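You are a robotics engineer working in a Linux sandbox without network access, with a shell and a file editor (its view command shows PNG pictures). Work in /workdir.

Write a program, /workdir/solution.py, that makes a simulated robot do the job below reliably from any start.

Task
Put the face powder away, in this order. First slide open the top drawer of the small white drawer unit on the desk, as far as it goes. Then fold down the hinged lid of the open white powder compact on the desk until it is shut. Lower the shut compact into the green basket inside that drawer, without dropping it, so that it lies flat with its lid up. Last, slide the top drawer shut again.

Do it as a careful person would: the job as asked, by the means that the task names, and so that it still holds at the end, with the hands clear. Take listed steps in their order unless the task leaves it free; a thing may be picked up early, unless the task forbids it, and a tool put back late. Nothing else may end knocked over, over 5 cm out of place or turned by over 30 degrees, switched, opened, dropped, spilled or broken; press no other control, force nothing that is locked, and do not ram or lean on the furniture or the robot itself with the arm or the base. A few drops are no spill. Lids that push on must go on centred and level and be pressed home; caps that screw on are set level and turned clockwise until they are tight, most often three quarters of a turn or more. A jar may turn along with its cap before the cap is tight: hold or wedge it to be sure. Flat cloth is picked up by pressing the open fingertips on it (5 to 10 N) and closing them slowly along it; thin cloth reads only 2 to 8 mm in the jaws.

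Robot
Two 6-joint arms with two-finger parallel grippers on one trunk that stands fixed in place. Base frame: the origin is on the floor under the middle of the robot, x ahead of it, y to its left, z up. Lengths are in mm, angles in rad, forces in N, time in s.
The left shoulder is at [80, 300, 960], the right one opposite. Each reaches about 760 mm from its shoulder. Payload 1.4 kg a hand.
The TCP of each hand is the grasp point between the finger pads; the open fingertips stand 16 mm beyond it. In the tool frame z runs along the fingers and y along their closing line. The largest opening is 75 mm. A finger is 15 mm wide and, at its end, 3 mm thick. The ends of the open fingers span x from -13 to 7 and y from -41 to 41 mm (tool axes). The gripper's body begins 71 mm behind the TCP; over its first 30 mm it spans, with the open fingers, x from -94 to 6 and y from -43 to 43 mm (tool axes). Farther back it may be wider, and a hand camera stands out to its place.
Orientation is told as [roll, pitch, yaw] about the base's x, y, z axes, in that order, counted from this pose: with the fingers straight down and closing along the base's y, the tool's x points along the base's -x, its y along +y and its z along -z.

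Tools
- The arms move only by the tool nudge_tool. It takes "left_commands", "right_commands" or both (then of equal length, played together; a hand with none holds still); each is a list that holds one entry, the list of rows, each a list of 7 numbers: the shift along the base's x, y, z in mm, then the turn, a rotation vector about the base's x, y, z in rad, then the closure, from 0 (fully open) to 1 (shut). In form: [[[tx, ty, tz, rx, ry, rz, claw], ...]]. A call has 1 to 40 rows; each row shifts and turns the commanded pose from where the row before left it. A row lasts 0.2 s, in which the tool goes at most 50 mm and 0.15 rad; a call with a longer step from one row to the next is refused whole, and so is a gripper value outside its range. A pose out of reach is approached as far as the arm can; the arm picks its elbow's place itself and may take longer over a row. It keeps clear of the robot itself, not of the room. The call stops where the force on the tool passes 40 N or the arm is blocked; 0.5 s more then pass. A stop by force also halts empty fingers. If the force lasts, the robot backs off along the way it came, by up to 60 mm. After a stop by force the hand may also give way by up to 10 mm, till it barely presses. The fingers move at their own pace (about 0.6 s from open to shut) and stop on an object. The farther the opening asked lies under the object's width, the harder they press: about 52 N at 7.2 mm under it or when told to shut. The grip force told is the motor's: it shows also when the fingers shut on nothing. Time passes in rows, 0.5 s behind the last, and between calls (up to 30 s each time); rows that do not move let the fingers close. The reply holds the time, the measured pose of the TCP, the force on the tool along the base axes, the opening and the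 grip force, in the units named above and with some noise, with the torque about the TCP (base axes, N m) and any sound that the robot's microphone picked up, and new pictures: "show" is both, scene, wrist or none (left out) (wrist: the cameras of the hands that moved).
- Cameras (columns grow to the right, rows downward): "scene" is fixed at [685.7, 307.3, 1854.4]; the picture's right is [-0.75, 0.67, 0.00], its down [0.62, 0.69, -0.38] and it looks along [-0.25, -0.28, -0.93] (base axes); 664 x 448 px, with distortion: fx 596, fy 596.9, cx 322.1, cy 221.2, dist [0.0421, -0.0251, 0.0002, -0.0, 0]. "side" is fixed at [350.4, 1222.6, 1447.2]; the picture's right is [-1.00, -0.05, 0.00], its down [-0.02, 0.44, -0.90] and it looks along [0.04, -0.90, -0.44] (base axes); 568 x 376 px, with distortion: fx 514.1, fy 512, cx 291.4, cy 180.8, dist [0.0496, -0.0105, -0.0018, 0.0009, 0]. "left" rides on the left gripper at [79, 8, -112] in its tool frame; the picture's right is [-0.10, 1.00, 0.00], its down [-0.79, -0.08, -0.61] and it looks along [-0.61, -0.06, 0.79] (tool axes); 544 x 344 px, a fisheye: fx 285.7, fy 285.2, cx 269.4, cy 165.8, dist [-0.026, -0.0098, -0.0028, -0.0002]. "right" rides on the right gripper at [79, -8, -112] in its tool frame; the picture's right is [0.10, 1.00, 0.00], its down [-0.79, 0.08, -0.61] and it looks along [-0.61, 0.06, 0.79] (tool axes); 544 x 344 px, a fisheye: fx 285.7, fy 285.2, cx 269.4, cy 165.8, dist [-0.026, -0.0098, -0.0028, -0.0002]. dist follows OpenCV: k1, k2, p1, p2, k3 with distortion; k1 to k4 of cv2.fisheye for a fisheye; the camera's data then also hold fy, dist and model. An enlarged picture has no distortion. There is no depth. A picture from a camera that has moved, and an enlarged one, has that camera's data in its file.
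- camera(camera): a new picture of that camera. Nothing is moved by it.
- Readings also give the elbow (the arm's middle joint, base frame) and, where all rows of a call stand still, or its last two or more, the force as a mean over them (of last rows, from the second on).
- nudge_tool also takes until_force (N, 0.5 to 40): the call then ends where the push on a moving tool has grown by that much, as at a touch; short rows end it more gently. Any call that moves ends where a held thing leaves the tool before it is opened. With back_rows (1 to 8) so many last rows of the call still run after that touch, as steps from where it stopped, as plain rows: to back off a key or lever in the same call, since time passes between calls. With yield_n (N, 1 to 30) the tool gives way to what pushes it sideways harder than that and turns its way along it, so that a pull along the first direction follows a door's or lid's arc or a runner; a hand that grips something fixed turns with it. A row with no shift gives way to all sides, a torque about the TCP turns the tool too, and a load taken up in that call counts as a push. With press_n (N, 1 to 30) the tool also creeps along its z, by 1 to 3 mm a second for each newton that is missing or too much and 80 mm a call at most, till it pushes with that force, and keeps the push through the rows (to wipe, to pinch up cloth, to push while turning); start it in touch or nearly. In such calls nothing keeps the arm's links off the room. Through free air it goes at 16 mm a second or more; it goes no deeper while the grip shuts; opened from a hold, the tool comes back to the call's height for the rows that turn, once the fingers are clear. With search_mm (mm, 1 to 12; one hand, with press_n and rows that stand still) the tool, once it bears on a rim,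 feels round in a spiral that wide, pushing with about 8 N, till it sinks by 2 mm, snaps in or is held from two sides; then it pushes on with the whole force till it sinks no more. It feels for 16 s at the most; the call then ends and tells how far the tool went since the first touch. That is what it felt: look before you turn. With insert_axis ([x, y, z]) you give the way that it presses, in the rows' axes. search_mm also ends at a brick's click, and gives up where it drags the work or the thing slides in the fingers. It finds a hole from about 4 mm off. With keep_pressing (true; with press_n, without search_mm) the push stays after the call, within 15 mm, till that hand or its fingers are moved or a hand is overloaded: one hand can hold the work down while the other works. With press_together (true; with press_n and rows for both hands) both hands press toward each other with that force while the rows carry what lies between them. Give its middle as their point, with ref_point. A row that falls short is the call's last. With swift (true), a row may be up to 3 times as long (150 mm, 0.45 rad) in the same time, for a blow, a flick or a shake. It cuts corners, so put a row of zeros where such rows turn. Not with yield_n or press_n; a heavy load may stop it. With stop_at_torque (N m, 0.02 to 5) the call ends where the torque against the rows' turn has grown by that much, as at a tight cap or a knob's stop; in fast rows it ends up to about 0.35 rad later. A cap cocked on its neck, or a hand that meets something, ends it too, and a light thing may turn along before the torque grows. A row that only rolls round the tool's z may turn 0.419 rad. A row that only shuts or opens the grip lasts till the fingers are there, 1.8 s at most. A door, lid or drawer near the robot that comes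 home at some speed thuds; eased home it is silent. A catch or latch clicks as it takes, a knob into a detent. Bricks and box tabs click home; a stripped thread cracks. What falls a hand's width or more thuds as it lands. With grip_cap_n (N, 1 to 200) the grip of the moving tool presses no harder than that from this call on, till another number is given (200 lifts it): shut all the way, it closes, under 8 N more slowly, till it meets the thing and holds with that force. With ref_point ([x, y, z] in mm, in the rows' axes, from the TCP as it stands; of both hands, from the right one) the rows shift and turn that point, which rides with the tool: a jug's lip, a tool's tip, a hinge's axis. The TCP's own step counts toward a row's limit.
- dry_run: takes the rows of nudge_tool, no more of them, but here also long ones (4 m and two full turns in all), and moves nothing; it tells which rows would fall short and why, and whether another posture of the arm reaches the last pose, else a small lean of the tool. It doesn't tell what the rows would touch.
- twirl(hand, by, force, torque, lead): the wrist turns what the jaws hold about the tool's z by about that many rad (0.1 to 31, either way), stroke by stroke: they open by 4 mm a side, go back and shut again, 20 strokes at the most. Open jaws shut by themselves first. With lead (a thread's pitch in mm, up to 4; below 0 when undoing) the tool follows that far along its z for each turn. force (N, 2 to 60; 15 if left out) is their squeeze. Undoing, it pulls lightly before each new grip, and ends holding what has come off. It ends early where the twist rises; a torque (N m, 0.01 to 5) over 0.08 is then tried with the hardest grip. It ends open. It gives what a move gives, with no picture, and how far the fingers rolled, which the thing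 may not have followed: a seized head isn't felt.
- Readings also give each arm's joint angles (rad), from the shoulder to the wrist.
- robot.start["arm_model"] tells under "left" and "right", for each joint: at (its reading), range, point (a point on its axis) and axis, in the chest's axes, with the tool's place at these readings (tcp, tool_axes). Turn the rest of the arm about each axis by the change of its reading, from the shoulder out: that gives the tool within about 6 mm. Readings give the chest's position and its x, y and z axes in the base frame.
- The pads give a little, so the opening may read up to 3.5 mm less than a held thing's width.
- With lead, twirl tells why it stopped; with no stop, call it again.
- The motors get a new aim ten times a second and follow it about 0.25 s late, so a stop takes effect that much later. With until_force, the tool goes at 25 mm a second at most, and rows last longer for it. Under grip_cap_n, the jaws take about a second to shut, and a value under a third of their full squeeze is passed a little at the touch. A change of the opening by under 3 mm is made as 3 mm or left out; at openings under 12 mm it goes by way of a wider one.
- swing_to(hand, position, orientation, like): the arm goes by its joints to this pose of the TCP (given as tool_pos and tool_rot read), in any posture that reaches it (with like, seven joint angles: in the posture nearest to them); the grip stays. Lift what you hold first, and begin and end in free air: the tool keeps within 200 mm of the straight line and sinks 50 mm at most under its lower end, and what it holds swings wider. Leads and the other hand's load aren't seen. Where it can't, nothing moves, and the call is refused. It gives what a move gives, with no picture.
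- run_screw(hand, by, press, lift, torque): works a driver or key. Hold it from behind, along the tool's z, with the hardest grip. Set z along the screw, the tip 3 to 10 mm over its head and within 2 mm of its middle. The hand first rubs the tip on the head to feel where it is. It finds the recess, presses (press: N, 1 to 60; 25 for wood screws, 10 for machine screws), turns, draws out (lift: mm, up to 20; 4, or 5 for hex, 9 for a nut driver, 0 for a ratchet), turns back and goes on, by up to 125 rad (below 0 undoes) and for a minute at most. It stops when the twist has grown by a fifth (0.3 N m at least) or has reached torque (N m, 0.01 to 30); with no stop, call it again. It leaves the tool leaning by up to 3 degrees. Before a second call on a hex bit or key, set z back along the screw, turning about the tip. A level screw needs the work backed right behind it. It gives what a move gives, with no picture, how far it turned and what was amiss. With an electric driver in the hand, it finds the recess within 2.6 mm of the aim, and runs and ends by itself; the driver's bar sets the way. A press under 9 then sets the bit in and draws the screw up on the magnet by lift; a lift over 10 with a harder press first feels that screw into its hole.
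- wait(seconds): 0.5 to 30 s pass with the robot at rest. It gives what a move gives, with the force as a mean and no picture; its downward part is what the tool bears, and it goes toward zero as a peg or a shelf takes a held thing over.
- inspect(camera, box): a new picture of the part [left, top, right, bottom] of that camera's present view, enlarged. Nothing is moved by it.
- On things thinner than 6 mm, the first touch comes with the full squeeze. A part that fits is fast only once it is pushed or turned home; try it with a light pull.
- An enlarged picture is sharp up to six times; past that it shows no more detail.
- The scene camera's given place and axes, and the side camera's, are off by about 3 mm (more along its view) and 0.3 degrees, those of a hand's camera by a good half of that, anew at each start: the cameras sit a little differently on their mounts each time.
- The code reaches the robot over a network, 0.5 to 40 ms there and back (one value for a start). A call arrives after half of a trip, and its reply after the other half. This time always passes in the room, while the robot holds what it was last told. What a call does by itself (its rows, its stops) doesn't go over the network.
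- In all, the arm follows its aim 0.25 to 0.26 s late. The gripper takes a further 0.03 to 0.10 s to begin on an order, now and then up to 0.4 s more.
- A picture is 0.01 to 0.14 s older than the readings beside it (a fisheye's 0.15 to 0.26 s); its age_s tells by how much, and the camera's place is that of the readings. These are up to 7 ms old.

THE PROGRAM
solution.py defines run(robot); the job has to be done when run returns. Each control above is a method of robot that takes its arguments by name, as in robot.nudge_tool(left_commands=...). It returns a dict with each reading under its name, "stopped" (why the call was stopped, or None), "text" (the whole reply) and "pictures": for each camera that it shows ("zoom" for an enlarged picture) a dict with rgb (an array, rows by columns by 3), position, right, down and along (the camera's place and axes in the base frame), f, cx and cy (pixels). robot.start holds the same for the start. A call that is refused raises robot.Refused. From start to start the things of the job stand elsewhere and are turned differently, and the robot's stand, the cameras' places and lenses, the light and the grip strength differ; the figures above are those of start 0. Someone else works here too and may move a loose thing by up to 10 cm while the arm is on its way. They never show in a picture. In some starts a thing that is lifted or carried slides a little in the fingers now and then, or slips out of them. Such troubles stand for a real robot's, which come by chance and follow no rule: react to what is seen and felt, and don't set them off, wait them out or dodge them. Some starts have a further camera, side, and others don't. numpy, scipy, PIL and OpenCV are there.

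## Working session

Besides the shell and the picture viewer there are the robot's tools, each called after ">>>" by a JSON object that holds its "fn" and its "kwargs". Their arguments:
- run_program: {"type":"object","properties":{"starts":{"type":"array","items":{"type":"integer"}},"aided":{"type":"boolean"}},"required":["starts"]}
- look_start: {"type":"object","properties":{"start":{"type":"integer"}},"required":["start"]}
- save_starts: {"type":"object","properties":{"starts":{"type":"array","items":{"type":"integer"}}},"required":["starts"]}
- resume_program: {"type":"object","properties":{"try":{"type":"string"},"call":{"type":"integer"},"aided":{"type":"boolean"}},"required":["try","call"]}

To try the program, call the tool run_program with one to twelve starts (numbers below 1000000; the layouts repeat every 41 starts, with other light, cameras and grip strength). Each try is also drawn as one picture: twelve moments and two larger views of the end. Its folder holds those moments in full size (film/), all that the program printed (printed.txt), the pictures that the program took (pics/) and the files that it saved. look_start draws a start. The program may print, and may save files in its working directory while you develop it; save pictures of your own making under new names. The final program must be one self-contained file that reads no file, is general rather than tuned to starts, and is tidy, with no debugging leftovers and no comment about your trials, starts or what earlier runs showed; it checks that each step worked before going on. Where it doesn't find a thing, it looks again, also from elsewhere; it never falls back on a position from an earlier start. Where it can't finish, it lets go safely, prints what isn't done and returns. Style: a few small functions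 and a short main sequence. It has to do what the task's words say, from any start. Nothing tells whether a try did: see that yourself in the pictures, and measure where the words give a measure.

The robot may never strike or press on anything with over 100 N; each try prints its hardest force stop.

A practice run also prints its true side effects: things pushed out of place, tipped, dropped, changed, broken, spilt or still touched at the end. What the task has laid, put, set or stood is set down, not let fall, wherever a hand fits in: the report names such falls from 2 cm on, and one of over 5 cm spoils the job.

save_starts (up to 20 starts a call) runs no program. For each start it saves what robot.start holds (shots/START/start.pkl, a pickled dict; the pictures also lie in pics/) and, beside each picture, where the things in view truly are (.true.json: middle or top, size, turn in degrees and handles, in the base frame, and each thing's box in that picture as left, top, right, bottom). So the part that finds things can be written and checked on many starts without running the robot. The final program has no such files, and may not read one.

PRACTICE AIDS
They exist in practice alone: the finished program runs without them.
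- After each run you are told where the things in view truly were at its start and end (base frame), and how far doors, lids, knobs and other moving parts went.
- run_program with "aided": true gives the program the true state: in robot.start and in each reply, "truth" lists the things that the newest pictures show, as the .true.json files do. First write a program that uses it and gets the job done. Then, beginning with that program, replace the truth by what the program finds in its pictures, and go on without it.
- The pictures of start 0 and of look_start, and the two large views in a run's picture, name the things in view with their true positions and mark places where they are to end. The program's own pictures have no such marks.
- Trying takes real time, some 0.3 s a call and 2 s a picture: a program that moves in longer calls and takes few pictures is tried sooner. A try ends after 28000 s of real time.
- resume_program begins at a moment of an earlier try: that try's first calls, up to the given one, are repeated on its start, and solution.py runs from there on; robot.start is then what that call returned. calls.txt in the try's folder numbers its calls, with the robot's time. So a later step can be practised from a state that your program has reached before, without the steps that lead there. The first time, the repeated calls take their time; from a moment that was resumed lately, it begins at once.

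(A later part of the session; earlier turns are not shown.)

```bash
cd /workdir; cat dev/p1_base.py dev/p2_vision.py
```

```text
"""Put the powder compact away: open the top drawer, shut the compact, lay it in the green basket, shut the drawer.

Things are found by drawing a model of them and matching it with the hand cameras' pictures.
Lengths are in mm, angles in rad, and all places are in the robot's base frame.
"""
from collections import namedtuple

import cv2
import numpy as np
from numpy.linalg import norm
from scipy.optimize import least_squares
from scipy.spatial.transform import Rotation

X, Y, Z = np.eye(3)
DOWN = np.diag([-1.0, 1.0, -1.0])
DEG = np.pi / 180
DESK = 720.0
HANDLE = DESK + 234         # height of the top drawer's handle
FLOOR = HANDLE - 32         # height of the basket's floor in that drawer
TRAVEL = 320                # how far that drawer comes out
FOLDED = 27 * DEG           # the lid is folded this far; pressing a steeper one squeezes the compact away
OVERHANG = 15               # how far the middle of the carried compact lies ahead of the TCP

# A thing as a hand sees it: its place and heading, its lid's angle, and the tilt that the hand's reading is off by.
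Thing = namedtuple("Thing", "at yaw lid tilt score evidence", defaults=(0.0, 0 * Z, 0.0, 0.0))


class Failed(Exception):
    """A step cannot be finished."""


# ---------------------------------------------------------------- geometry

def unit(vector):
    return vector / (norm(vector, axis=-1, keepdims=True) + 1e-9)


def dot(a, b):
    return np.sum(a * b, axis=-1)


def turn(angle, axis):
    return Rotation.from_rotvec(np.multiply.outer(angle, axis)).as_matrix()


def heading(yaw):
    return turn(yaw, Z)[..., 0]


def bearing(vector):
    return np.arctan2(vector[..., 1], vector[..., 0])


def wrap(angle, period=2 * np.pi):
    return (angle + period / 2) % period - period / 2


def leaning(yaw, lean, roll=0.0):
    """Tool axes with the fingers swung from straight down toward the heading yaw."""
    return turn(yaw, Z) @ turn(-lean, Y) @ DOWN @ turn(roll, Z)


def grid(*values):
    """Every combination of the values, as one flat array for each."""
    return [axis.ravel() for axis in np.meshgrid(*values, indexing="ij")]


def box(low, high):
    """The faces of a box (top, bottom, front, back, left, right), each anticlockwise from outside."""
    corners = np.column_stack(grid(*zip(low, high))).astype(float)
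    return corners[[[1, 5, 7, 3], [0, 2, 6, 4], [4, 6, 7, 5], [0, 1, 3, 2], [2, 3, 7, 6], [0, 4, 5, 1]]]


def outside(points, low, high):
    """Signed distance of points from a box."""
    beyond = np.maximum(np.subtract(low, points), points - high)
    return norm(np.maximum(beyond, 0), axis=-1) + np.minimum(beyond.max(-1), 0)


def finger(side, gap):
    """Points on the edges of one finger, in tool axes."""
    z = np.linspace(-58, 16, 9)
    front = np.interp(z, [-58, -35, -15, 0, 16], [-94, -55, -33, -22, -13])
    thick = np.interp(z, [-58, -35, -15, 0, 16], [27, 18, 10, 6, 3])
    return np.vstack([np.column_stack([7 + (front - 7) * share, side * (gap / 2 + thick * layer), z])
                      for share in (0, 0.5, 1) for layer in (0, 1)])


def grasp_height(lean):
    """How far the TCP stands over the fingertips' lowest corner."""
    return 16 * np.cos(lean) + 7 * np.sin(lean)


# ---------------------------------------------------------------- the hands

class Hand:
    """One arm: its latest readings and its moves."""

    def __init__(self, robot, name):
        self.robot, self.name, self.claw, self.heard = robot, name, 0.0, ""
        self.base = np.add(robot.start["chest position"], [60, 300 if name == "left" else -300, 0])
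        self.strain = 0 * Z     # how far the commands have run ahead of the hand since this was last cleared
        self.trail = []         # the shifts and turns commanded since this was last cleared
        self.level = None       # while it carries the shut compact: the lean at which that is level
        self.read(robot.start)

    def read(self, reply):
        self.at = np.array(reply[self.name + "_tool_pos"])
        self.axes = Rotation.from_euler("xyz", reply[self.name + "_tool_rot"]).as_matrix() @ DOWN
        self.gap, self.force = reply[self.name + "_finger_gap"], np.array(reply[self.name + "_force"])
        self.stopped = reply["stopped"]
        self.heard += reply.get("heard", "")
        return reply

    def nudge(self, shift=0 * Z, spin=0 * Z, gap=None, pace=35, **options):
        """Shift and turn the commanded pose, at most pace mm a row."""
        if gap is not None:
            self.claw, self.level = 1 - gap / 75, None
        count = int(np.clip(np.ceil(max(norm(shift) / pace, norm(spin) / min(pace / 200, 0.13))), 1, 40))
        row, aim = [float(value) for value in (*shift / count, *spin / count, self.claw)], self.at + self.strain + shift
        reply = self.read(self.robot.nudge_tool(**{self.name + "_commands": [[row] * count]}, **options))
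        self.trail.append((shift, spin))
        self.strain = 0 * Z if self.stopped or "out of reach" in reply["text"] else aim - self.at
        return reply

    def go(self, at, axes=None, within=None, tries=4, **options):
        """Move to a pose; the soft joints need corrections to come within a few mm of it."""
        axes = self.axes if axes is None else axes
        for _ in range(tries):
            self.nudge(at - self.at, Rotation.from_matrix(axes @ self.axes.T).as_rotvec(), **options)
            if self.stopped or self.force[2] > 10 or within is None or norm(at - self.at) < within:
                break

    def retrace(self):
        """Go back the way that the commands came."""
        for shift, spin in self.trail[::-1]:
            self.nudge(-shift, -spin, pace=12)

    def grip(self, force):
        """Shut the fingers and tell the width of what they hold."""
        self.strain = 0 * Z
        self.nudge(gap=0, grip_cap_n=force)
        self.nudge()
        return self.gap

    def carries(self):
        return self.level is not None and self.gap > 50

    def bearing_to(self, place):
        return bearing(place - self.base)
from p1_base import *
# ---------------------------------------------------------------- what things look like
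# A model is a list of (faces, shade), painted in order; x points to the thing's front.
# Its first part outlines what is compared; a part without a shade (a mirror) is left out.

def compact_model(lid):
    def swung(faces):
        return faces @ turn(-lid, Y).T + [-30, 0, 8]
    return [(np.vstack([box((-39, -39, -3), (39, 39, 14)), swung(box((0, -39, -7), (69, 39, 11)))]), 0),
            (box((-30, -30, 0), (30, 30, 8)), 1), (box((-22, -23, 8), (22, 23, 8))[:1], 0.25),
            (swung(box((0, -30, 0), (60, 30, 4))), 1), (swung(box((8, -23, 0), (53, 23, 0))[1:2]), 0.3),
            (swung(box((9, -19, 0), (48, 19, 0))[1:2]), None),
            (swung(box((0, 8, 4), (60, 30, 4))[:1]), 0.25)]


def unit_model(_):
    def strip(depth, half, low, high):
        return box((depth, -half, low), (depth, half, high))[2:3]
    parts = [(strip(-33, 160, -146, 66), 1)]
    for z in (-96, 0):
        parts += [(strip(-33, 148, z - 37, z + 44), 0), (strip(-28, 127, z - 33, z + 26), 0.45),
                  (strip(-24, 141, z + 25, z + 32), 0.9), (strip(-27, 24, z + 9, z + 22), 0.7),
                  (strip(0, 38, z - 2, z + 4), 0.9)]
    return parts


def basket_model(_):
    angles = np.arange(12) // 3 * 90 * DEG + np.arange(12) % 3 * 45 * DEG
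    middles = np.repeat([[1, 1, 0], [-1, 1, 0], [-1, -1, 0], [1, -1, 0]], 3, axis=0)
    rim = middles * [46.5, 63.5, 0] + 16 * heading(angles) + 54 * Z
    foot = middles * [42, 57.5, 0] + 10 * heading(angles)
    walls = np.stack([foot, np.roll(foot, -1, 0), np.roll(rim, -1, 0), rim], axis=1)
    return [(box((-80, -97, -5), (80, 97, 62)), 0), (walls, 0.75), (walls[:, ::-1], 0.75),
            (box((-52, -67, 0), (52, 67, 0))[:1], 1)]


def whiteness(red, green, blue):
    return np.minimum(red, blue) - np.maximum(red, 2 * green - red)


def brightness(red, green, blue):
    return red + green + blue


def greenness(red, green, blue):
    return np.clip(green - np.maximum(red, blue) + 0.3 * (green - red), 0, 0.3)


NOTHING = Thing(0 * Z, 0.0)
Kind = namedtuple("Kind", "model feature level middle radius grain")
COMPACT = Kind(compact_model, whiteness, DESK, np.array([-10, 0, 20]), 70, 14)
UNIT = Kind(unit_model, brightness, HANDLE, np.array([-30, 0, -40]), 180, 14)
BASKET = Kind(basket_model, greenness, FLOOR, np.array([0, 0, 35]), 125, 30)


# ---------------------------------------------------------------- finding them

def paint(parts, axes, origin, rays, soft):
    """The shades that rays from the camera meet on a model, and how far it covers them."""
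    image, cover = np.zeros(len(rays), np.float32), None
    for faces, shade in parts:
        corners = faces @ axes.T + origin
        edges = unit(np.cross(np.roll(corners, -1, 1), corners))
        edges = edges[dot(edges[:, 0], corners[:, 2]) > 0].astype(np.float32)
        inside = np.clip(0.5 + edges @ rays.T / np.float32(soft), 0, 1)
        across = np.maximum(inside[:, :2] + inside[:, 2:] - 1, 0)
        share = np.minimum((across[:, 0] * across[:, 1]).sum(0), 1)
        if shade is None:
            cover *= 1 - share
        else:
            image += share * (shade - image)
            cover = share if cover is None else cover
    return image, cover


def detail(image, weight, sigma):
    """An image without its slow changes, which come from the light."""
    weight = weight.astype(np.float32)
    return (image - cv2.GaussianBlur(image * weight, (0, 0), sigma) / (cv2.GaussianBlur(weight, (0, 0), sigma) + 1e-6)) * weight


def alike(one, other, within):
    return (norm(one.at - other.at) < within and abs(wrap(one.yaw - other.yaw)) < within * DEG
            and abs(one.lid - other.lid) < 45 * DEG)


class View:
    """A new picture from a hand's camera, its brightest part taken as white and the hand itself blanked out."""

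    def __init__(self, hand, screens=()):
        self.picture = picture = hand.nudge(show="wrist")["pictures"][hand.name]
        self.eye, self.tool = np.array(picture["position"]), hand.at
        rgb = np.log(picture["rgb"].astype(np.float32) + 6)
        self.rgb = rgb - np.median(rgb[rgb.sum(2) >= np.percentile(rgb.sum(2), 99)], axis=0)
        rows, columns = np.indices(rgb.shape[:2])
        hidden = (np.hypot(columns - picture["cx"], rows - picture["cy"]) > 0.93 * picture["f"]).astype(np.uint8)
        parts = [np.column_stack(grid([-94, -45, 4], np.linspace(-50, 50, 7), [-66, -85]))]
        parts += [finger(side, hand.gap).reshape(6, 9, 3)[:, first:first + 4].reshape(-1, 3)
                  for side in (-1, 1) for first in (0, 3, 6)]
        if hand.carries():
            load = box((-34, -31, -3), (34, 31, 15)).reshape(-1, 3) + [OVERHANG, 0, -grasp_height(hand.level)]
            parts.append(load @ leaning(0, hand.level))
        for points in [part @ hand.axes.T + hand.at for part in parts] + list(screens):
            cv2.fillConvexPoly(hidden, cv2.convexHull(self.pixels(points - self.eye).astype(np.int32)), 1)
        self.known = 1 - cv2.dilate(hidden, np.ones((11, 11))).astype(np.float32)

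    def pixels(self, rays):
        x, y, z = np.array([self.picture[key] for key in ("right", "down", "along")]) @ rays.T
        off = np.hypot(x, y) + 1e-9
        angle = np.minimum(np.arctan2(off, z), 1.3)
        scale = angle * np.polyval([*self.picture["dist"][::-1], 1], angle ** 2) / off
        return np.column_stack([self.picture["cx"] + self.picture["f"] * x * scale,
                                self.picture["cy"] + self.picture["fy"] * y * scale]).astype(np.float32)

    def patch(self, kind, middle, half, pitch, blur):
        """Rays through a square round a place, pitch mm apart; what they see; where that is known; its softness."""
        sight = middle - self.eye
        right = unit(np.cross(self.picture["down"], sight))
        steps = np.arange(-half, half + 1) * pitch
        rays = sight + steps[:, None] * right + steps[:, None, None] * unit(np.cross(sight, right))
        where = self.pixels(rays.reshape(-1, 3)).reshape(len(steps), -1, 2)
        sigma = blur * pitch / norm(sight) * self.picture["f"]
        seen = kind.feature(*cv2.split(self.rgb)) * self.known
        seen, known = (cv2.remap(cv2.GaussianBlur(layer, (0, 0), sigma), where, None, cv2.INTER_LINEAR)
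                       for layer in (seen, self.known))
        return rays, seen / (known + 1e-3), known > 0.7, np.hypot(3 * sigma, 3) / self.picture["f"]

    def search(self, kind, places, yaws, lids=(0,), rolls=(0,), tries=6):
        """The best match of a model near any of the places."""
        pitch, found = kind.radius / 18, []
        for place in places:
            rays, seen, known, soft = self.patch(kind, place + kind.middle * Z, 28, pitch, 0.7)
            seen = detail(seen, known, kind.grain / pitch)
            if seen[14:-14, 14:-14].max() < 0.04:
                continue
            inner = unit(rays[10:-10, 10:-10]).reshape(-1, 3).astype(np.float32)
            layers = [known * seen ** power for power in range(3)]
            for yaw, lid, roll in zip(*grid(yaws, lids, rolls)):
                tilt = roll * heading(yaw)
                drawn, cover = (layer.reshape(37, 37) for layer in
                                paint(kind.model(lid), turn(1, tilt) @ turn(yaw, Z), place - self.eye, inner, soft))
                drawn = detail(drawn, cover, kind.grain / pitch)
                both, in_seen, in_drawn = (cv2.matchTemplate(layers[i], cover * drawn ** (2 - i), cv2.TM_CCORR)
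                                           for i in (1, 2, 0))
                evidence = (np.maximum(both, 0) ** 2 / (np.abs(in_seen * in_drawn) + 0.02)) ** 2 * in_drawn
                row, column = np.unravel_index(evidence.argmax(), evidence.shape)
                at = place + rays[row + 18, column + 18] - rays[28, 28]
                found.append(Thing(self.tool + (at - self.tool) @ turn(1, tilt), yaw, lid, tilt, 0, evidence.max()))
        best = []
        for thing in sorted(found, key=lambda thing: -thing.evidence):
            if len(best) < tries and not any(alike(thing, other, 30) for other in best):
                best.append(thing)
        return max((self.fit(kind, thing) for thing in best), key=lambda thing: thing.evidence, default=NOTHING)

    def follow(self, kind, thing):
        """Find a thing again near where it was."""
        found = self.fit(kind, thing)
        if found.score < 0.92:
            spread = np.array([-12, 0, 12]) * DEG
            lids = thing.lid + spread if thing.lid else [0]
            found = max(found, self.search(kind, [thing.at], thing.yaw + spread, lids, tries=2), key=lambda thing: thing.evidence)
        return found

    def fit(self, kind, thing):
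        """Refine a guess. The thing stands upright, so a tilt in the picture is the error of the hand's reading."""
        state = np.r_[self.tool + turn(1, thing.tilt) @ (thing.at - self.tool), thing.yaw, thing.lid, thing.tilt[:2]]
        steps = np.array([3, 3, 3, 0.05, 0.1, 0.05, 0.05])

        def told(state):
            tilt = np.append(state[5:], 0)
            return Thing(self.tool + (state[:3] - self.tool) @ turn(1, tilt), state[3], state[4], tilt)

        def drawn(state, rays):
            axes = turn(1, np.append(state[5:], 0)) @ turn(state[3], Z)
            return paint(kind.model(state[4]), axes, state[:3] - self.eye, rays, soft)

        def pattern(state):
            image = np.zeros(used.shape, np.float32)
            image[used] = drawn(state, rays[used])[0]
            return detail(image, used, kind.grain / pitch)[used]

        def misfit(change):
            trial = state + (change - 10) * steps
            doubts = np.r_[(told(trial).at[2] - kind.level) / 8, trial[5:] / (3 * DEG)]
            return np.r_[25 * (unit(pattern(trial)) - seen), doubts, (change - 10) / 15]

        for half in (20, 45):
            pitch = kind.radius / half
            rays, seen, known, soft = self.patch(kind, state[:3] + turn(state[3], Z) @ kind.middle, half, pitch, 0.6)
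            rays = unit(rays).astype(np.float32)
            used = known & (drawn(state, rays.reshape(-1, 3))[1].reshape(known.shape) > 0.5)
            if used.sum() < 60:
                return NOTHING
            seen = unit(detail(seen, used, kind.grain / pitch)[used])
            result = least_squares(misfit, np.full(7, 10.0), diff_step=0.005, max_nfev=15, ftol=2e-3)
            state = state + (result.x - 10) * steps
        score = max(0, 1 - result.cost / 25 ** 2)
        return told(state)._replace(score=score, evidence=score ** 4 * norm(pattern(state) * pitch) ** 2)
```

```bash
cd /workdir; cat dev/p3_plan.py dev/p4_task.py
```

```text
from p2_vision import *
# ---------------------------------------------------------------- planning the left arm's poses
# These functions take arrays of tool poses: at (n, 3) and axes (n, 3, 3).

HAND_BALLS = np.array([[x, y, -86, 17] for x in (-85, -45, -5) for y in (-35, 35)]
                      + [[-44, 0, -120, 33], [-44, 0, -160, 33], [20, 4, -116, 9], [50, 6, -117, 9], [86, 9, -121, 19]])


def carried(points, at, axes):
    return at[:, None] + points @ axes.swapaxes(1, 2)


def seen_from(thing, points):
    """Points in a thing's own level frame; heights stay as they are."""
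    return (points - thing.at * [1, 1, 0]) @ turn(thing.yaw, Z)


def posture(hand, at, axes):
    """How far the joints are from their limits (as mm), and balls (x, y, z, radius) that enclose hand and forearm."""
    wrist = at + axes @ [-44, 0, -166.7]
    radial = unit((wrist - hand.base) * [1, 1, 0])
    side = np.cross(Z, radial)
    link = unit(axes[..., 2] - dot(axes[..., 2], side)[:, None] * side)
    front, joint, shoulder = np.cross(link, side), wrist - 73.8 * link, hand.base + 20 * radial
    reach = norm(joint - shoulder, axis=1)
    pitch = np.arctan2(joint[:, 2] - shoulder[:, 2], dot(joint - shoulder, radial))
    bend = np.arccos(np.minimum(reach / 516, 1))
    elbow = shoulder + 264 * (np.cos(pitch + bend)[:, None] * radial + np.sin(pitch + bend)[:, None] * Z)
    flex = pitch - bend - np.arctan2(link[:, 2], dot(link, radial)) - 13.8 * DEG
    roll = np.arccos(np.clip(-dot(axes[..., 0], front), -1, 1))
    spare = np.min([516 - reach, reach - 100, 250 * (88 * DEG - abs(flex)), 150 * (118 * DEG - roll),
                    250 * (pitch + bend + 28 * DEG), 250 * (0.95 - abs(dot(axes[..., 2], side)))], axis=0)
    arm = np.stack([wrist + 50 * front] + [joint + share * (elbow - joint) for share in (0, 0.25, 0.5, 0.75)], axis=1)
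    centres = np.concatenate([carried(HAND_BALLS[:, :3], at, axes), arm], axis=1)
    return spare, centres, np.r_[HAND_BALLS[:, 3], 40, 40, 32, 32, 32]


def room(hand, at, axes, drawer, gap=40):
    """The least distance of the arm from its limits, the desk, the open drawers and the robot's trunk."""
    spare, centres, radii = posture(hand, at, axes)
    over_desk = (centres[..., 2] - radii).min(1) - DESK
    tips = carried(np.vstack([finger(-1, gap), finger(1, gap)])[::2], at, axes)
    points, radii = np.concatenate([centres, tips], axis=1), np.r_[radii, np.zeros(tips.shape[1])]
    local = seen_from(drawer, points)
    clear = np.min([outside(local, (-700, -145, 0), (-22, 145, HANDLE + 33)),
                    outside(local, (-30, -50, 0), (4, 50, HANDLE + 5)),
                    outside(local, (-700, 165, 0), (-130, 400, HANDLE + 110)),
                    outside(points - hand.base, (-200, -800, -160), (110, 132, -97))], axis=0)
    return np.min([spare + 10, over_desk, (clear - radii).min(1)], axis=0)


def cheapest(cost, space, wanted=30, least=-5):
    """The index of the best candidate, given what each costs and how much room it leaves."""
    best = np.argmin(cost + np.maximum(wanted - space, 0) ** 2 / 8)
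    if space[best] < least:
        raise Failed("the arm has no room to work there")
    return best


def between(start, end, shares):
    spin = Rotation.from_matrix(end[1] @ start[1].T).as_rotvec()
    return start[0] + np.outer(shares, end[0] - start[0]), turn(shares, spin) @ start[1]


def travel(hand, at, axes, drawer, **options):
    """Move through free air: straight if that is clear, else by a point in front of the drawer."""
    start, end = (hand.at, hand.axes), (at, axes)
    ahead = work_spot(hand, drawer) * [1, 1, 0]
    places = [ahead + (DESK + height) * Z for height in (170, 250, 330)]
    places += [pose[0] * [1, 1, 0] + out * heading(drawer.yaw) + max(at[2], hand.at[2]) * Z
               for pose in (start, end) for out in (0, 70)]
    stances = [hand.axes, axes, leaning(0, 15 * DEG), leaning(-20 * DEG, 45 * DEG)]
    routes = [[end]] + [[(place, stance), end] for place in places for stance in stances]
    spaces, lengths = [], []
    for route in routes:
        legs = [between(a, b, np.linspace(0.1, 0.9, 7)) for a, b in zip([start] + route, route)]
        spaces.append(room(hand, *map(np.concatenate, zip(*legs)), drawer, hand.gap).min())
        lengths.append(sum(norm(b[0] - a[0]) + 100 * norm(b[1] - a[1]) for a, b in zip([start] + route, route)))
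    for pose in routes[cheapest(np.array(lengths) / 20, np.array(spaces), least=-np.inf)]:
        hand.go(*pose, **options)


def work_spot(hand, drawer):
    """The place on the desk in front of the open drawer where the arm has room on all sides."""
    arc = hand.base * [1, 1, 0] + 365 * heading(np.arange(-45, 46) * DEG) + DESK * Z
    return arc[np.argmin(abs(seen_from(drawer, arc)[:, 0] - 175))]


def look_at(hand, target, distance, drawer, screens=()):
    """Bring the camera to where it sees a place from as steeply above as it can."""
    swing, lean, roll, aside, far = grid(np.array([-20, 0, 20]) * DEG, np.arange(0, 61, 10) * DEG,
                                         np.arange(-100, 101, 25) * DEG, [-0.5, 0, 0.5], np.array([0.85, 1, 1.15]))
    axes = leaning(hand.bearing_to(target) + swing, lean, roll)
    sight = unit(np.column_stack([np.full_like(aside, -0.38), aside, np.full_like(aside, 0.92)]))
    at = target - dot(axes, ([79, 8, -112] + sight * (far * distance)[:, None])[:, None])
    slant = np.arccos(-dot(axes[:, 2], sight)) / DEG
    cost = np.maximum(slant, 15) + 60 * abs(far - 1) + 12 * abs(aside) + 5 * norm(axes - hand.axes, axis=(1, 2))
    best = cheapest(cost, room(hand, at, axes, drawer, 75), 40)
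    travel(hand, at[best], axes[best], drawer, gap=None if hand.carries() else 75)
    return View(hand, screens)


def lid_pose(hinge, yaw, lid, side, lean, reach=48):
    """The tool pose that pinches the lid by its faces, reach mm from the hinge."""
    frame = turn(yaw, Z) @ turn(-lid, Y)
    pinch = turn(side * 90 * DEG, X) @ turn(-90 * DEG, Y) @ turn(-lean, Y)
    return hinge + frame @ [reach, 0, 2], frame @ pinch


def hinge_of(compact):
    return compact.at + turn(compact.yaw, Z) @ [-30, 0, 8]


def plan_pinch(hand, compact, drawer):
    """Choose the way round and the leans for pinching the lid: (lid angle, side, lean)."""
    lid, side, lean = grid(np.arange(40, 121, 5) * DEG, [-1, 1], np.arange(-15, 46, 5) * DEG)
    axes = lid_pose(0, compact.yaw, lid, side, lean)[1]
    at = np.tile(lid_pose(hinge_of(compact), compact.yaw, compact.lid, 1, 0)[0], (len(lid), 1))
    space = np.minimum(room(hand, at, axes, drawer), room(hand, at - 55 * axes[..., 2], axes, drawer))
    best = cheapest((0.7 * abs(lid - compact.lid + 5 * DEG) + 0.5 * abs(lean)) / DEG, space)
    return lid[best], side[best], lean[best]


def plan_carry(hand, compact, drawer, side, lean):
    """Tool poses that bring the pinched compact to the work spot, turn it, and fold its lid as far as there is room."""
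    share, spot = np.linspace(0, 1, 7), work_spot(hand, drawer) + (compact.at[2] - DESK) * Z
    lids, start = np.arange(compact.lid, FOLDED, -14 * DEG), hinge_of(compact)
    paths, costs, spaces = [], [], []
    for aslant, way_round, late in zip(*grid(np.array([20, 33, 45]) * DEG, [0, 1], [1, 2, 3])):
        swing = wrap(hand.bearing_to(spot) + np.pi + side * aslant - compact.yaw)
        swing -= way_round * np.copysign(2 * np.pi, swing)
        end = hinge_of(Thing(spot, compact.yaw + swing))
        hinges = start + np.outer(np.minimum(1.5 * share, 1), end - start) + 14 * Z
        carry = lid_pose(hinges, compact.yaw + swing * share ** late, np.full(7, compact.lid), side, lean)
        fold = lid_pose(end, compact.yaw + swing, np.append(lids, FOLDED), side, lean)
        space = room(hand, *fold, drawer, 4)
        count = max(1, np.cumprod(space > 8).sum())
        paths.append(list(zip(*carry)) + list(zip(*fold))[:count])
        costs.append(abs(swing) + 20 * (count < len(space)))
        spaces.append(min(room(hand, *carry, drawer, 4)[1:].min(), space[:count].min() + 10))
    return paths[cheapest(np.array(costs), np.array(spaces))]


def from_wall(points, half, corner, top, thick):
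    """Distance of points from the wall of an open box with rounded corners."""
    beyond = abs(points[..., :2]) - half + corner
    across = abs(norm(np.maximum(beyond, 0), axis=-1) + np.minimum(beyond.max(-1), 0) - corner) - thick
    above = points[..., 2] - top
    return np.hypot(np.maximum(across, 0), np.maximum(above, 0)) + np.minimum(np.maximum(across, above), 0)


def room_in_basket(hand, at, axes, basket, drawer):
    """The least distance of the arm from its limits and from the walls of basket and drawer."""
    spare, centres, radii = posture(hand, at, axes)
    tips = carried(np.vstack([finger(side, 66).reshape(6, 9, 3)[[1, 5], 1:] for side in (-1, 1)]).reshape(-1, 3), at, axes)
    local = seen_from(basket, tips)
    taper = np.clip((basket.at[2] + 54 - local[..., 2:]) / 6, 0, 9)
    in_basket = from_wall(local, [61, 78] - taper, 16, basket.at[2] + 54, 2).min(1)
    local = seen_from(drawer, np.concatenate([centres, tips], axis=1))
    in_drawer = np.minimum(from_wall(local + [228, 0, 0], [200, 137], 20, basket.at[2] + 64, 6),
                           outside(local, (-30, -42, 0), (4, 42, basket.at[2] + 36))) - np.r_[radii, np.zeros(tips.shape[1])]
    return np.min([1.5 * spare + 4, in_basket + 8, in_drawer.min(1)], axis=0)


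def plan_landing(hand, basket, drawer, yaws=None):
    """Where and how the compact is set down in the basket: (TCP, heading, lean)."""
    yaws = hand.bearing_to(basket.at) + np.arange(-40, 41, 5) * DEG if yaws is None else yaws
    level = hand.level or 32 * DEG
    yaw, lean, x, y = grid(yaws, level + np.arange(-12, 13, 3) * DEG, np.arange(-20, 21, 4), np.arange(-35, 36, 5))
    middle = basket.at + np.column_stack([x, y, 0 * x]) @ turn(basket.yaw, Z).T
    spread = 32 * (abs(np.cos(yaw - basket.yaw)) + abs(np.sin(yaw - basket.yaw)))
    on_floor = np.minimum(52 - abs(x), 67 - abs(y)) - spread
    yaw, lean, middle, on_floor = (values[on_floor > 0] for values in (yaw, lean, middle, on_floor))
    at = middle - OVERHANG * heading(yaw) + np.outer(grasp_height(lean), Z)
    space = np.minimum(room_in_basket(hand, at, leaning(yaw, lean), basket, drawer), on_floor + 8)
    best = cheapest(abs(lean - level) / DEG * (0.5 if hand.level else 0.1), space, 22)
    return at[best], yaw[best], lean[best]


def plan_descent(hand, at, yaw, lean):
    """Tool poses from a view of the basket down to the landing; higher up the hand has to lean more to reach."""
    path = []
    for rise, back in ((88, 45), (66, 0), (40, 0), (18, 0)):
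        point, leans = at + rise * Z - back * heading(yaw), lean + np.arange(0, 31, 2) * DEG
        spare = posture(hand, np.tile(point, (len(leans), 1)), leaning(yaw, leans))[0]
        path.append((point, leaning(yaw, leans[np.argmax(np.minimum(spare, 4 + rise / 10))])))
    return path + [(at, leaning(yaw, lean))]
from p3_plan import *
# ---------------------------------------------------------------- the drawer (right hand)

def facing_drawer(yaw):
    """Level fingers, one over the other, turned so that the camera looks squarely at a front that faces yaw."""
    return leaning(yaw - 147 * DEG, 90 * DEG, 90 * DEG)


def find_handle(hand):
    """Find the shut top drawer, looking from one place after another."""
    for x, y, yaw in ((470, -20, 135), (450, -120, 135), (500, 60, 135), (470, -20, 160), (500, 40, 110)):
        hand.go(np.array([x, y, HANDLE + 25]), facing_drawer(yaw * DEG), gap=75)
        view = View(hand)
        ahead, aside = grid(np.arange(230, 480, 45), [-70, 0, 70])
        places = view.eye * [1, 1, 0] - np.column_stack([ahead, aside, 0 * ahead]) @ turn(yaw * DEG, Z).T + HANDLE * Z
        found = view.search(UNIT, places, (yaw + np.array([-10, 10])) * DEG, rolls=np.array([-6, 0, 6]) * DEG)
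        if found.score > 0.62 and found.evidence > 350:
            hand.go(found.at + 110 * heading(found.yaw), facing_drawer(found.yaw))
            found = View(hand).fit(UNIT, found)
            if found.score > 0.6:
                return found
    raise Failed("the drawer unit was not found")


def take_handle(hand, handle, axes):
    """Put the fingers over and under the bar and shut them; reach farther if they meet nothing."""
    out = heading(handle.yaw)
    hand.go(handle.at + 40 * out, axes, within=4, gap=50)
    for depth in (5, 20, 45, 70):
        hand.go(handle.at - depth * out, axes, within=7, pace=10)
        if 3 < hand.grip(200) < 13:
            return
        hand.nudge(gap=50)
    raise Failed("the fingers did not get hold of the handle")


def slide(hand, way, length):
    """Slide the held drawer till it stands at its stop, and let go. Tells where the handle is, and the way it went."""
    start, stuck = hand.at, 0.0
    while stuck < (2 if norm(hand.force) > 20 else 30) and hand.gap > 3 and not hand.stopped:
        before, went, lag = hand.at, norm(hand.at - start), hand.strain @ way
        if went > 60:
            way = unit((hand.at - start) * [1, 1, 0])
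        step = np.clip(length - 15 - went - lag, 5, 60)
        hand.nudge(way * (lag + step) - hand.strain, pace=step / 7)
        moved = (hand.at - before) @ way
        stuck = stuck + step - moved if moved < step / 2 and went > 60 else 0.0
    hand.nudge(way * min(hand.strain @ way, 8) - hand.strain, pace=10)
    end = hand.at
    hand.nudge(gap=50)
    return end, way


def open_drawer(hand):
    """Pull the top drawer out to its stop. Tells the handle's place when shut and when open."""
    hand.go(np.array([400, -250, HANDLE + 55]), leaning(5 * DEG, 40 * DEG, 20 * DEG))
    shut = find_handle(hand)
    axes = turn(1, shut.tilt) @ facing_drawer(shut.yaw)
    handle = shut
    for _ in range(3):
        take_handle(hand, handle, axes)
        if handle is shut:
            shut = shut._replace(at=hand.at)
        end, way = slide(hand, heading(handle.yaw), TRAVEL - norm(hand.at - shut.at))
        handle = shut._replace(at=end, yaw=bearing(way))
        hand.go(end + 55 * way, axes, pace=15)
        if norm(end - shut.at) > TRAVEL - 15:
            for pose in way_clear(handle):
                hand.go(*pose)
            return shut, handle
    raise Failed("the drawer does not come out all the way")


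def shut_drawer(hand, shut, handle):
    """Push the drawer home."""
    axes = turn(1, shut.tilt) @ facing_drawer(shut.yaw)
    for pose in way_clear(handle)[::-1]:
        hand.go(*pose, gap=50)
    hand.go(handle.at + 55 * heading(handle.yaw), axes)
    for _ in range(3):
        take_handle(hand, handle, axes)
        end = slide(hand, -heading(handle.yaw), norm(hand.at - shut.at))[0]
        handle = handle._replace(at=end)
        hand.go(end + 110 * heading(handle.yaw), axes, pace=20)
        if (end - shut.at) @ heading(handle.yaw) < 8:
            return
    raise Failed("the drawer does not go home")


def way_clear(handle):
    """Poses that lead the right hand from the open drawer's handle out of the left hand's way."""
    return [(handle.at + 55 * heading(handle.yaw) + 110 * Z, leaning(10 * DEG, 60 * DEG, 60 * DEG)),
            (np.array([320, -360, HANDLE + 80]), leaning(0, 20 * DEG))]


# ---------------------------------------------------------------- the compact (left hand)

def find_compact(hand, drawer, near):
    """Search the desk for the compact, from near on, till a close look shows it plainly."""
    aims = [near] + [work_spot(hand, drawer) + [x, y, 0] for x, y in ((-70, -60), (60, 70), (-60, 90), (70, -70), (-90, -170))]
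    while aims:
        aim = aims.pop(0)
        x, y = grid(np.arange(-140, 141, 70), np.arange(-210, 211, 70))
        places = aim * [1, 1, 0] + np.column_stack([x, y, DESK + 0 * x])
        view = look_at(hand, aim, 320, drawer)
        for _ in range(2):
            found = view.search(COMPACT, places[seen_from(drawer, places)[:, 0] > -20],
                                np.arange(0, 360, 20) * DEG, np.array([0, 45, 100]) * DEG)
            if found.evidence < 200:
                break
            if norm(found.at - aim) < 50 and found.score > 0.8 and found.evidence > 300:
                return found
            aim, places = found.at, found.at[None]
            view = look_at(hand, aim, 290, drawer)
    raise Failed("the compact was not found")


def close_in(hand, compact, pose, offsets, **options):
    """Go to pose(compact) by way of the offsets, looking at each. Tells None, with the hand raised, if it has moved."""
    for offset in offsets:
        at, axes = pose(compact)
        hand.go(at + offset, turn(1, compact.tilt) @ axes, within=3, pace=15 if offset.any() else 7, **options)
        seen = View(hand).follow(COMPACT, compact)
        if seen.score < 0.7 or not alike(seen, compact, 30 if offset.any() else 10):
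            hand.go(hand.at + offsets[0] - offset + 10 * Z, pace=15)
            return None
        compact = seen
    return compact


def holds(hand, compact, force, least, most):
    """Shut the fingers on the compact. Tells how it shows in them, or None if they don't have it as planned."""
    if least < hand.grip(force) < most:
        seen = View(hand).follow(COMPACT, compact)
        return seen if seen.score > 0.65 and alike(seen, compact, 16) else None


def fold_lid(hand, compact, drawer):
    """Pinch the lid, bring the compact to the work spot and fold the lid most of the way down."""
    lid, side, lean = plan_pinch(hand, compact, drawer)

    def pose(compact):
        return lid_pose(hinge_of(compact), compact.yaw, compact.lid, 1, 0)[0], lid_pose(0, compact.yaw, lid, side, lean)[1]

    at, axes = pose(compact)
    travel(hand, at - 55 * axes[:, 2], axes, drawer)
    compact = close_in(hand, compact, pose, [-55 * axes[:, 2], 0 * Z], gap=45)
    if not compact:
        return
    shift = 48 * (np.cos(compact.lid) - np.cos(lid)) * heading(compact.yaw)
    pinched = compact._replace(at=compact.at + shift, lid=lid)
    if holds(hand, pinched, 20, 1, 7):
        for at, axes in plan_carry(hand, pinched, drawer, side, lean):
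            hand.go(at, axes, pace=18)
            if hand.stopped or hand.gap < 1:
                break
        else:
            hand.go(at, axes, pace=18)
    hand.nudge(gap=12)
    hand.go(hand.at - 45 * hand.axes[:, 2] + 5 * Z, pace=15)
    hand.go(hand.at + 40 * Z)


def press_lid(hand, compact, drawer):
    """Press the lid home with the shut fingertips. Tells whether its catch holds."""
    yaw, lean = grid(hand.bearing_to(compact.at) + np.arange(-60, 61, 15) * DEG, np.array([12, 20, 30]) * DEG)

    def spot(compact, reach):
        return hinge_of(compact) + turn(compact.yaw, Z) @ [reach, 0, 21]

    space = room(hand, np.tile(spot(compact, 48), (len(yaw), 1)), leaning(yaw, lean), drawer)
    best = cheapest((lean + 0.2 * abs(wrap(yaw - compact.yaw - np.pi))) / DEG, space)
    axes = leaning(yaw[best], lean[best])
    travel(hand, spot(compact, 40) + 65 * Z, axes, drawer)
    compact = close_in(hand, compact, lambda seen: (spot(seen, 40), axes), [65 * Z], gap=75)
    if not compact:
        return False
    hand.go(spot(compact, 48 - 14 * np.sin(compact.lid)) + (12 + 55 * np.sin(compact.lid)) * Z, within=3, gap=0, grip_cap_n=40)
    hand.heard, hand.strain = "", 0 * Z
    hand.go(spot(compact, 48), pace=5)
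    while "click" not in hand.heard and hand.force[2] < 31 and hand.strain[2] > -90 and not hand.stopped:
        if hand.at[2] < spot(compact, 48)[2] - 5 and hand.force[2] < 8:
            break
        hand.nudge(-6 * Z, pace=3)
    hand.nudge(60 * Z - hand.strain, pace=20)
    hand.nudge(gap=75)
    shut = compact._replace(lid=0.0)
    seen = View(hand).follow(COMPACT, shut)
    return "click" in hand.heard or seen.score > 0.8 and alike(seen, shut, 12)


def shut_compact(hand, drawer, near, latched=False):
    """Find the compact and work on its lid till that is latched. Tells where the compact then lies."""
    for _ in range(12):
        compact = find_compact(hand, drawer, near)
        near = compact.at
        if compact.lid > FOLDED + 11 * DEG:
            fold_lid(hand, compact, drawer)
            near, latched = (hand.at + 60 * hand.axes[:, 2]) * [1, 1, 0] + DESK * Z, False
        elif compact.lid > 12 * DEG or not latched:
            latched = press_lid(hand, compact, drawer)
        else:
            return compact
    raise Failed("the lid does not shut")


def pick_up(hand, compact, drawer, lean):
    """Take the shut compact by two sides, leaning as in the basket. Tells the height at which it felt the desk."""
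    quarter = np.arange(4) * 90 * DEG

    def pose(compact, quarter):
        yaw = compact.yaw + quarter
        return compact.at - OVERHANG * heading(yaw) + grasp_height(lean) * Z, leaning(yaw, lean)

    quarter = quarter[cheapest(abs(wrap(compact.yaw + quarter - hand.bearing_to(compact.at))) / DEG / 5,
                               room(hand, *pose(compact, quarter), drawer, 75), 20)]
    at, axes = pose(compact, quarter)
    travel(hand, at + 65 * Z, axes, drawer, gap=75)
    compact = close_in(hand, compact, lambda seen: pose(seen, quarter), [65 * Z, 22 * Z, 0 * Z])
    if not compact:
        return None
    hand.strain = 0 * Z
    while hand.force[2] < 8 and hand.strain[2] > -6 and hand.at[2] > compact.at[2]:
        hand.nudge(-4 * Z, pace=4)
    desk = hand.at[2] - grasp_height(lean)
    if holds(hand, compact, 30, 54, 63):
        hand.level = lean
    else:
        hand.nudge(gap=75)
    hand.go(hand.at + 55 * Z, pace=12)
    return desk


# ---------------------------------------------------------------- the basket (left hand)

def front_wall(drawer, top):
    """Pieces of the open drawer's front, to blank out in pictures."""
    return [box((-36, y, top - 76), (-20, y + 50, top)).reshape(-1, 3) @ turn(drawer.yaw, Z).T + drawer.at * [1, 1, 0]
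            for y in range(-150, 150, 50)]


def find_basket(hand, drawer):
    """Look down into the open drawer till the green basket shows plainly."""
    x, y = grid([-220, -155, -90], [-60, 0, 60])
    places = np.column_stack([x, y, FLOOR + 0 * x]) @ turn(drawer.yaw, Z).T + drawer.at * [1, 1, 0]
    aim = places[4] + 35 * heading(drawer.yaw) + 30 * Z
    for attempt in range(4):
        found = look_at(hand, aim, 270 + 25 * attempt, drawer).search(BASKET, places, np.arange(0, 180, 15) * DEG)
        if found.score > 0.8:
            return found
        aim = (found.at if found.score > 0.5 else places[2 * attempt]) + 30 * Z
    raise Failed("the green basket was not found")


def hover(hand, basket, drawer, floor):
    """Carry the compact to just before the basket. Tells where the basket shows from there, and the landing."""
    before = NOTHING
    for _ in range(4):
        basket = Thing(np.append(basket.at[:2], floor), basket.yaw)
        at, yaw, lean = plan_landing(hand, basket, drawer)
        travel(hand, *plan_descent(hand, at, yaw, lean)[0], drawer, pace=25)
        fits = [View(hand, front_wall(drawer, floor + wall)).fit(BASKET._replace(level=floor), basket) for wall in (52, 64, 76)]
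        seen = max(fits, key=lambda seen: min(seen.score, 0.86))
        if seen.score > 0.8 and alike(seen, basket, 32):
            basket = Thing(np.append(seen.at[:2], floor), seen.yaw)
            return basket, plan_landing(hand, basket, drawer, yaw + np.array([-5, 0, 5]) * DEG)
        if norm(basket.at - before.at) < 20 or not hand.carries():
            return basket, (at, yaw, lean)
        before, basket = basket, find_basket(hand, drawer)
    raise Failed("the green basket does not stay where it is")


def lower(hand, path):
    """Follow the path down, let go at its end and come back. Tells where the camera was if the hand is held up."""
    hand.go(*path[1], within=4, tries=2, pace=8)
    hand.trail, held_up = [], None
    for at, axes in path[2:]:
        hand.go(at, axes, within=4, tries=2, pace=8)
        if hand.stopped or hand.at[2] > at[2] + 16 or not hand.carries():
            held_up = hand.at + hand.axes @ HAND_BALLS[-1, :3]
            break
    else:
        hand.nudge(-7 * Z, pace=3)
        hand.nudge(gap=68)
    hand.retrace()
    hand.go(*path[1], within=6, tries=3, pace=12)
    hand.go(*path[0], pace=12)
    return held_up


def lay_down(hand, basket, drawer, floor):
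    """Lay the carried compact on the basket's floor. Tells where the basket is."""
    for _ in range(5):
        basket, landing = hover(hand, basket, drawer, floor)
        camera = lower(hand, plan_descent(hand, *landing))
        if not hand.carries():
            return basket
        off_wall = seen_from(drawer, camera)[0] + 28
        if abs(off_wall) < 40:
            drawer = drawer._replace(at=drawer.at + 0.7 * off_wall * heading(drawer.yaw))
    raise Failed("the hand does not get down into the basket")


def lies_in_basket(hand, basket, drawer):
    """Look whether the compact lies shut and flat, lid up, with the green basket all round it."""
    x, y = grid([-35, 35], [-35, 35])
    for distance in (240, 280):
        view = look_at(hand, basket.at + 30 * Z, distance, drawer)
        compact = view.search(COMPACT._replace(level=FLOOR), basket.at + np.column_stack([x, y, 0 * x]), np.arange(0, 360, 20) * DEG)
        if compact.score > 0.75 and compact.lid < 10 * DEG:
            _, green, known, _ = view.patch(BASKET, view.tool + turn(1, compact.tilt) @ (compact.at - view.tool), 12, 4, 1)
            ring = known & (abs(np.hypot(*np.indices(known.shape) - 12) - 11.5) < 1)
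            if np.sum(green[ring] > 0.1) > 0.6 * ring.sum():
                return True
    return False


def stow(hand, compact, basket, drawer):
    """Put the shut compact in the basket; if it gets away, find it on the desk and begin again."""
    for _ in range(6):
        desk = pick_up(hand, compact, drawer, plan_landing(hand, basket, drawer)[2])
        lifted = hand.level is not None
        if hand.carries():
            basket = lay_down(hand, basket, drawer, desk + FLOOR + 2 - DESK)
            if lies_in_basket(hand, basket, drawer):
                return
        compact = shut_compact(hand, drawer, compact.at, latched=not lifted)
    raise Failed("the compact does not stay in the fingers")


# ---------------------------------------------------------------- the job

def let_go(hand, drawer):
    """Put back on the desk what the hand carries, and open it."""
    if hand.carries():
        spot = work_spot(hand, drawer)
        at, axes = spot + grasp_height(hand.level) * Z, leaning(hand.bearing_to(spot), hand.level)
        travel(hand, at + 50 * Z, axes, drawer)
        hand.go(at - 5 * Z, within=8, tries=2, pace=6)
    if hand.claw == 1:
        hand.nudge(gap=75 if hand.gap > 20 else 25)
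        hand.go(hand.at - 60 * hand.axes[:, 2], pace=15)


def run(robot):
    left, right = Hand(robot, "left"), Hand(robot, "right")
    aside = np.array([290, 480, HANDLE + 50]), leaning(20 * DEG, 10 * DEG)
    steps, drawer = ["open the drawer", "shut the compact", "lay it in the basket", "shut the drawer"], None
    try:
        left.go(*aside)
        shut, handle = open_drawer(right)
        drawer = handle._replace(at=handle.at - 8 * heading(handle.yaw))
        steps.pop(0)
        basket = find_basket(left, drawer)
        compact = shut_compact(left, drawer, work_spot(left, drawer) - 30 * (X + Y))
        steps.pop(0)
        stow(left, compact, basket, drawer)
        steps.pop(0)
        travel(left, *aside, drawer)
        shut_drawer(right, shut, handle)
    except (Failed, robot.Refused) as error:
        print(f"Not done: {', '.join(steps)} ({error})")
        for hand in (left, right):
            let_go(hand, drawer)
```

```bash
cd /workdir; cat dev/fits.py | head -60; ls runs/017_start7 runs/017_start7/pics; grep -n "search COMPACT" -B2 runs/014_start7/trace.txt | cut -c1-170 | head -40; python3 dev/fits.py 017_start7 COMPACT - 3 500
```

```text
import sys; sys.path.insert(0,'/workdir/dev')
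from vt import *
import p2_vision
def fitsheet(runs,names=None,calls=None,cols=5,w=360,cropk=None):
    ims=[];nm=[]
    for run in runs:
        L=log(run); F=pickle.load(open(glob.glob(f'/workdir/runs/{run}*/fits.pkl')[0],'rb'))
        for n,name,t,kn in F:
            if (names and name not in names) or (calls and n not in calls): continue
            r=L[n][2]; v=view(r,list(r['pictures'])[0]); v.known=np.unpackbits(kn)[:v.known.size].reshape(v.known.shape).astype(np.float32)
            t=Thing(*t); K=getattr(p2_vision,name); im=overlay(v,K,t if t.score>0 else None)
            ims.append(crop(v,im,t,K,cropk) if cropk and t.score>0 else im); nm.append(f'{run[-2:]} {n} {t.score:.2f}')
    sheet(ims,cols,w,names=nm)
if __name__=='__main__':
    a=sys.argv
    fitsheet(a[1].split(','),a[2].split(',') if len(a)>2 and a[2]!='-' else None,[int(x) for x in a[3].split(',')] if len(a)>3 and a[3]!='-' else None,int(a[4]) if len(a)>4 else 5,int(a[5]) if len(a)>5 else 360)
runs/017_start7:
calls.txt
film
film.png
fits.pkl
log.pkl
pics
printed.txt
solution.py
trace.txt

runs/017_start7/pics:
000_left.json
000_left.png
000_right.json
000_right.png
000_scene.json
000_scene.png
000_side.json
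000_side.png
005_right.json
005_right.png
007_right.json
007_right.png
055_left.json
055_left.png
057_left.json
057_left.png
060_left.json
060_left.png
062_left.json
062_left.png
065_left.json
065_left.png
067_left.json
067_left.png
071_left.json
071_left.png
074_left.json
074_left.png
40- 37 look_at/travel t76 d[-138,219,-200] p[438,264,917] F[3,-1,1] g75  
41- 38 find_compact/look_at t77 d[0,0,0] p[439,264,916] F[2,-1,0] g75   D320 C[565,245,724] y62 t0 L100 B[629,58] y-147
42:      = search COMPACT [573,243,744] y-36 L-13 tilt[-10.3   4.7] s0.60 e76
43- 39 look_at/travel t80 d[-40,-35,5] p[401,230,920] F[4,0,1] g75  
44- 40 find_compact/look_at t80 d[0,0,0] p[401,230,920] F[3,0,0] g75   D320 C[565,245,724] y62 t0 L100 B[629,58] y-147
45:      = search COMPACT [222,148,742] y-147 L-16 tilt[5.5 4.4] s0.83 e159
46- 41 look_at/travel t84 d[127,146,1] p[526,373,926] F[-4,0,0] g75  
47- 42 find_compact/look_at t85 d[0,0,0] p[526,373,926] F[-4,0,-1] g75   D320 C[565,245,724] y62 t0 L100 B[629,58] y-147
48:      = search COMPACT [564,247,731] y62 L100 tilt[-0.8 -3.4] s0.89 e618
49- 43 look_at/travel t89 d[-39,-85,-61] p[491,292,859] F[6,0,0] g75  
50- 44 find_compact/look_at t89 d[0,0,0] p[491,291,859] F[4,0,-1] g75   D320 C[565,245,724] y62 t0 L100 B[629,58] y-147
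51:      = search COMPACT [564,241,730] y61 L100 tilt[-1.7 -2.9] s0.93 e660
--
81- 71 look_at/travel t124 d[101,-19,97] p[478,273,935] F[-7,-1,-1] g75  
82- 72 find_compact/look_at t125 d[0,0,0] p[478,273,935] F[-4,-1,0] g75   D320 C[420,291,724] y134 t0 L44 B[629,58] y-147
83:      = search COMPACT [433,285,731] y134 L39 tilt[0.7 0.6] s0.95 e561
--
108- 94 look_at/travel t153 d[90,-63,121] p[474,271,935] F[-8,0,-3] g74  
109- 95 find_compact/look_at t153 d[0,0,0] p[474,271,934] F[-4,0,-1] g74   D320 C[419,289,724] y140 t0 L20 B[629,58] y-147
110:      = search COMPACT [427,281,734] y140 L17 tilt[ 1.  -0.7] s0.95 e466
--
125-108 look_at/travel t173 d[-9,11,117] p[394,308,917] F[0,1,-2] g75  
126-109 find_compact/look_at t174 d[0,0,0] p[394,308,917] F[0,1,-2] g75   D320 C[419,289,724] y141 t0 L-0 B[629,58] y-147
127:      = search COMPACT [408,276,719] y141 L2 tilt[ 1.3 -5.9] s0.96 e473
--
171-146 look_at/travel t226 d[24,-68,-1] p[605,36,1106] F[-9,5,-5] g75  
172-147 lies_in_basket/look_at t227 d[0,0,0] p[605,36,1106] F[-6,5,-3] g75   D320 C[613,46,926] y133 t0 L-0 B[609,53] y-139
173:      = search COMPACT [622,26,931] y131 L14 tilt[1.5 1.6] s0.86 e338
174-148 look_at/travel t229 d[-30,27,21] p[577,60,1119] F[8,-6,3] g75  
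175-149 lies_in_basket/look_at t230 d[0,0,0] p[576,60,1115] F[4,-3,2] g75   D320 C[613,46,926] y133 t0 L-0 B[609,53] y-139
176:      = search COMPACT [615,27,934] y132 L3 tilt[ 1.6 -1.3] s0.88 e350
```

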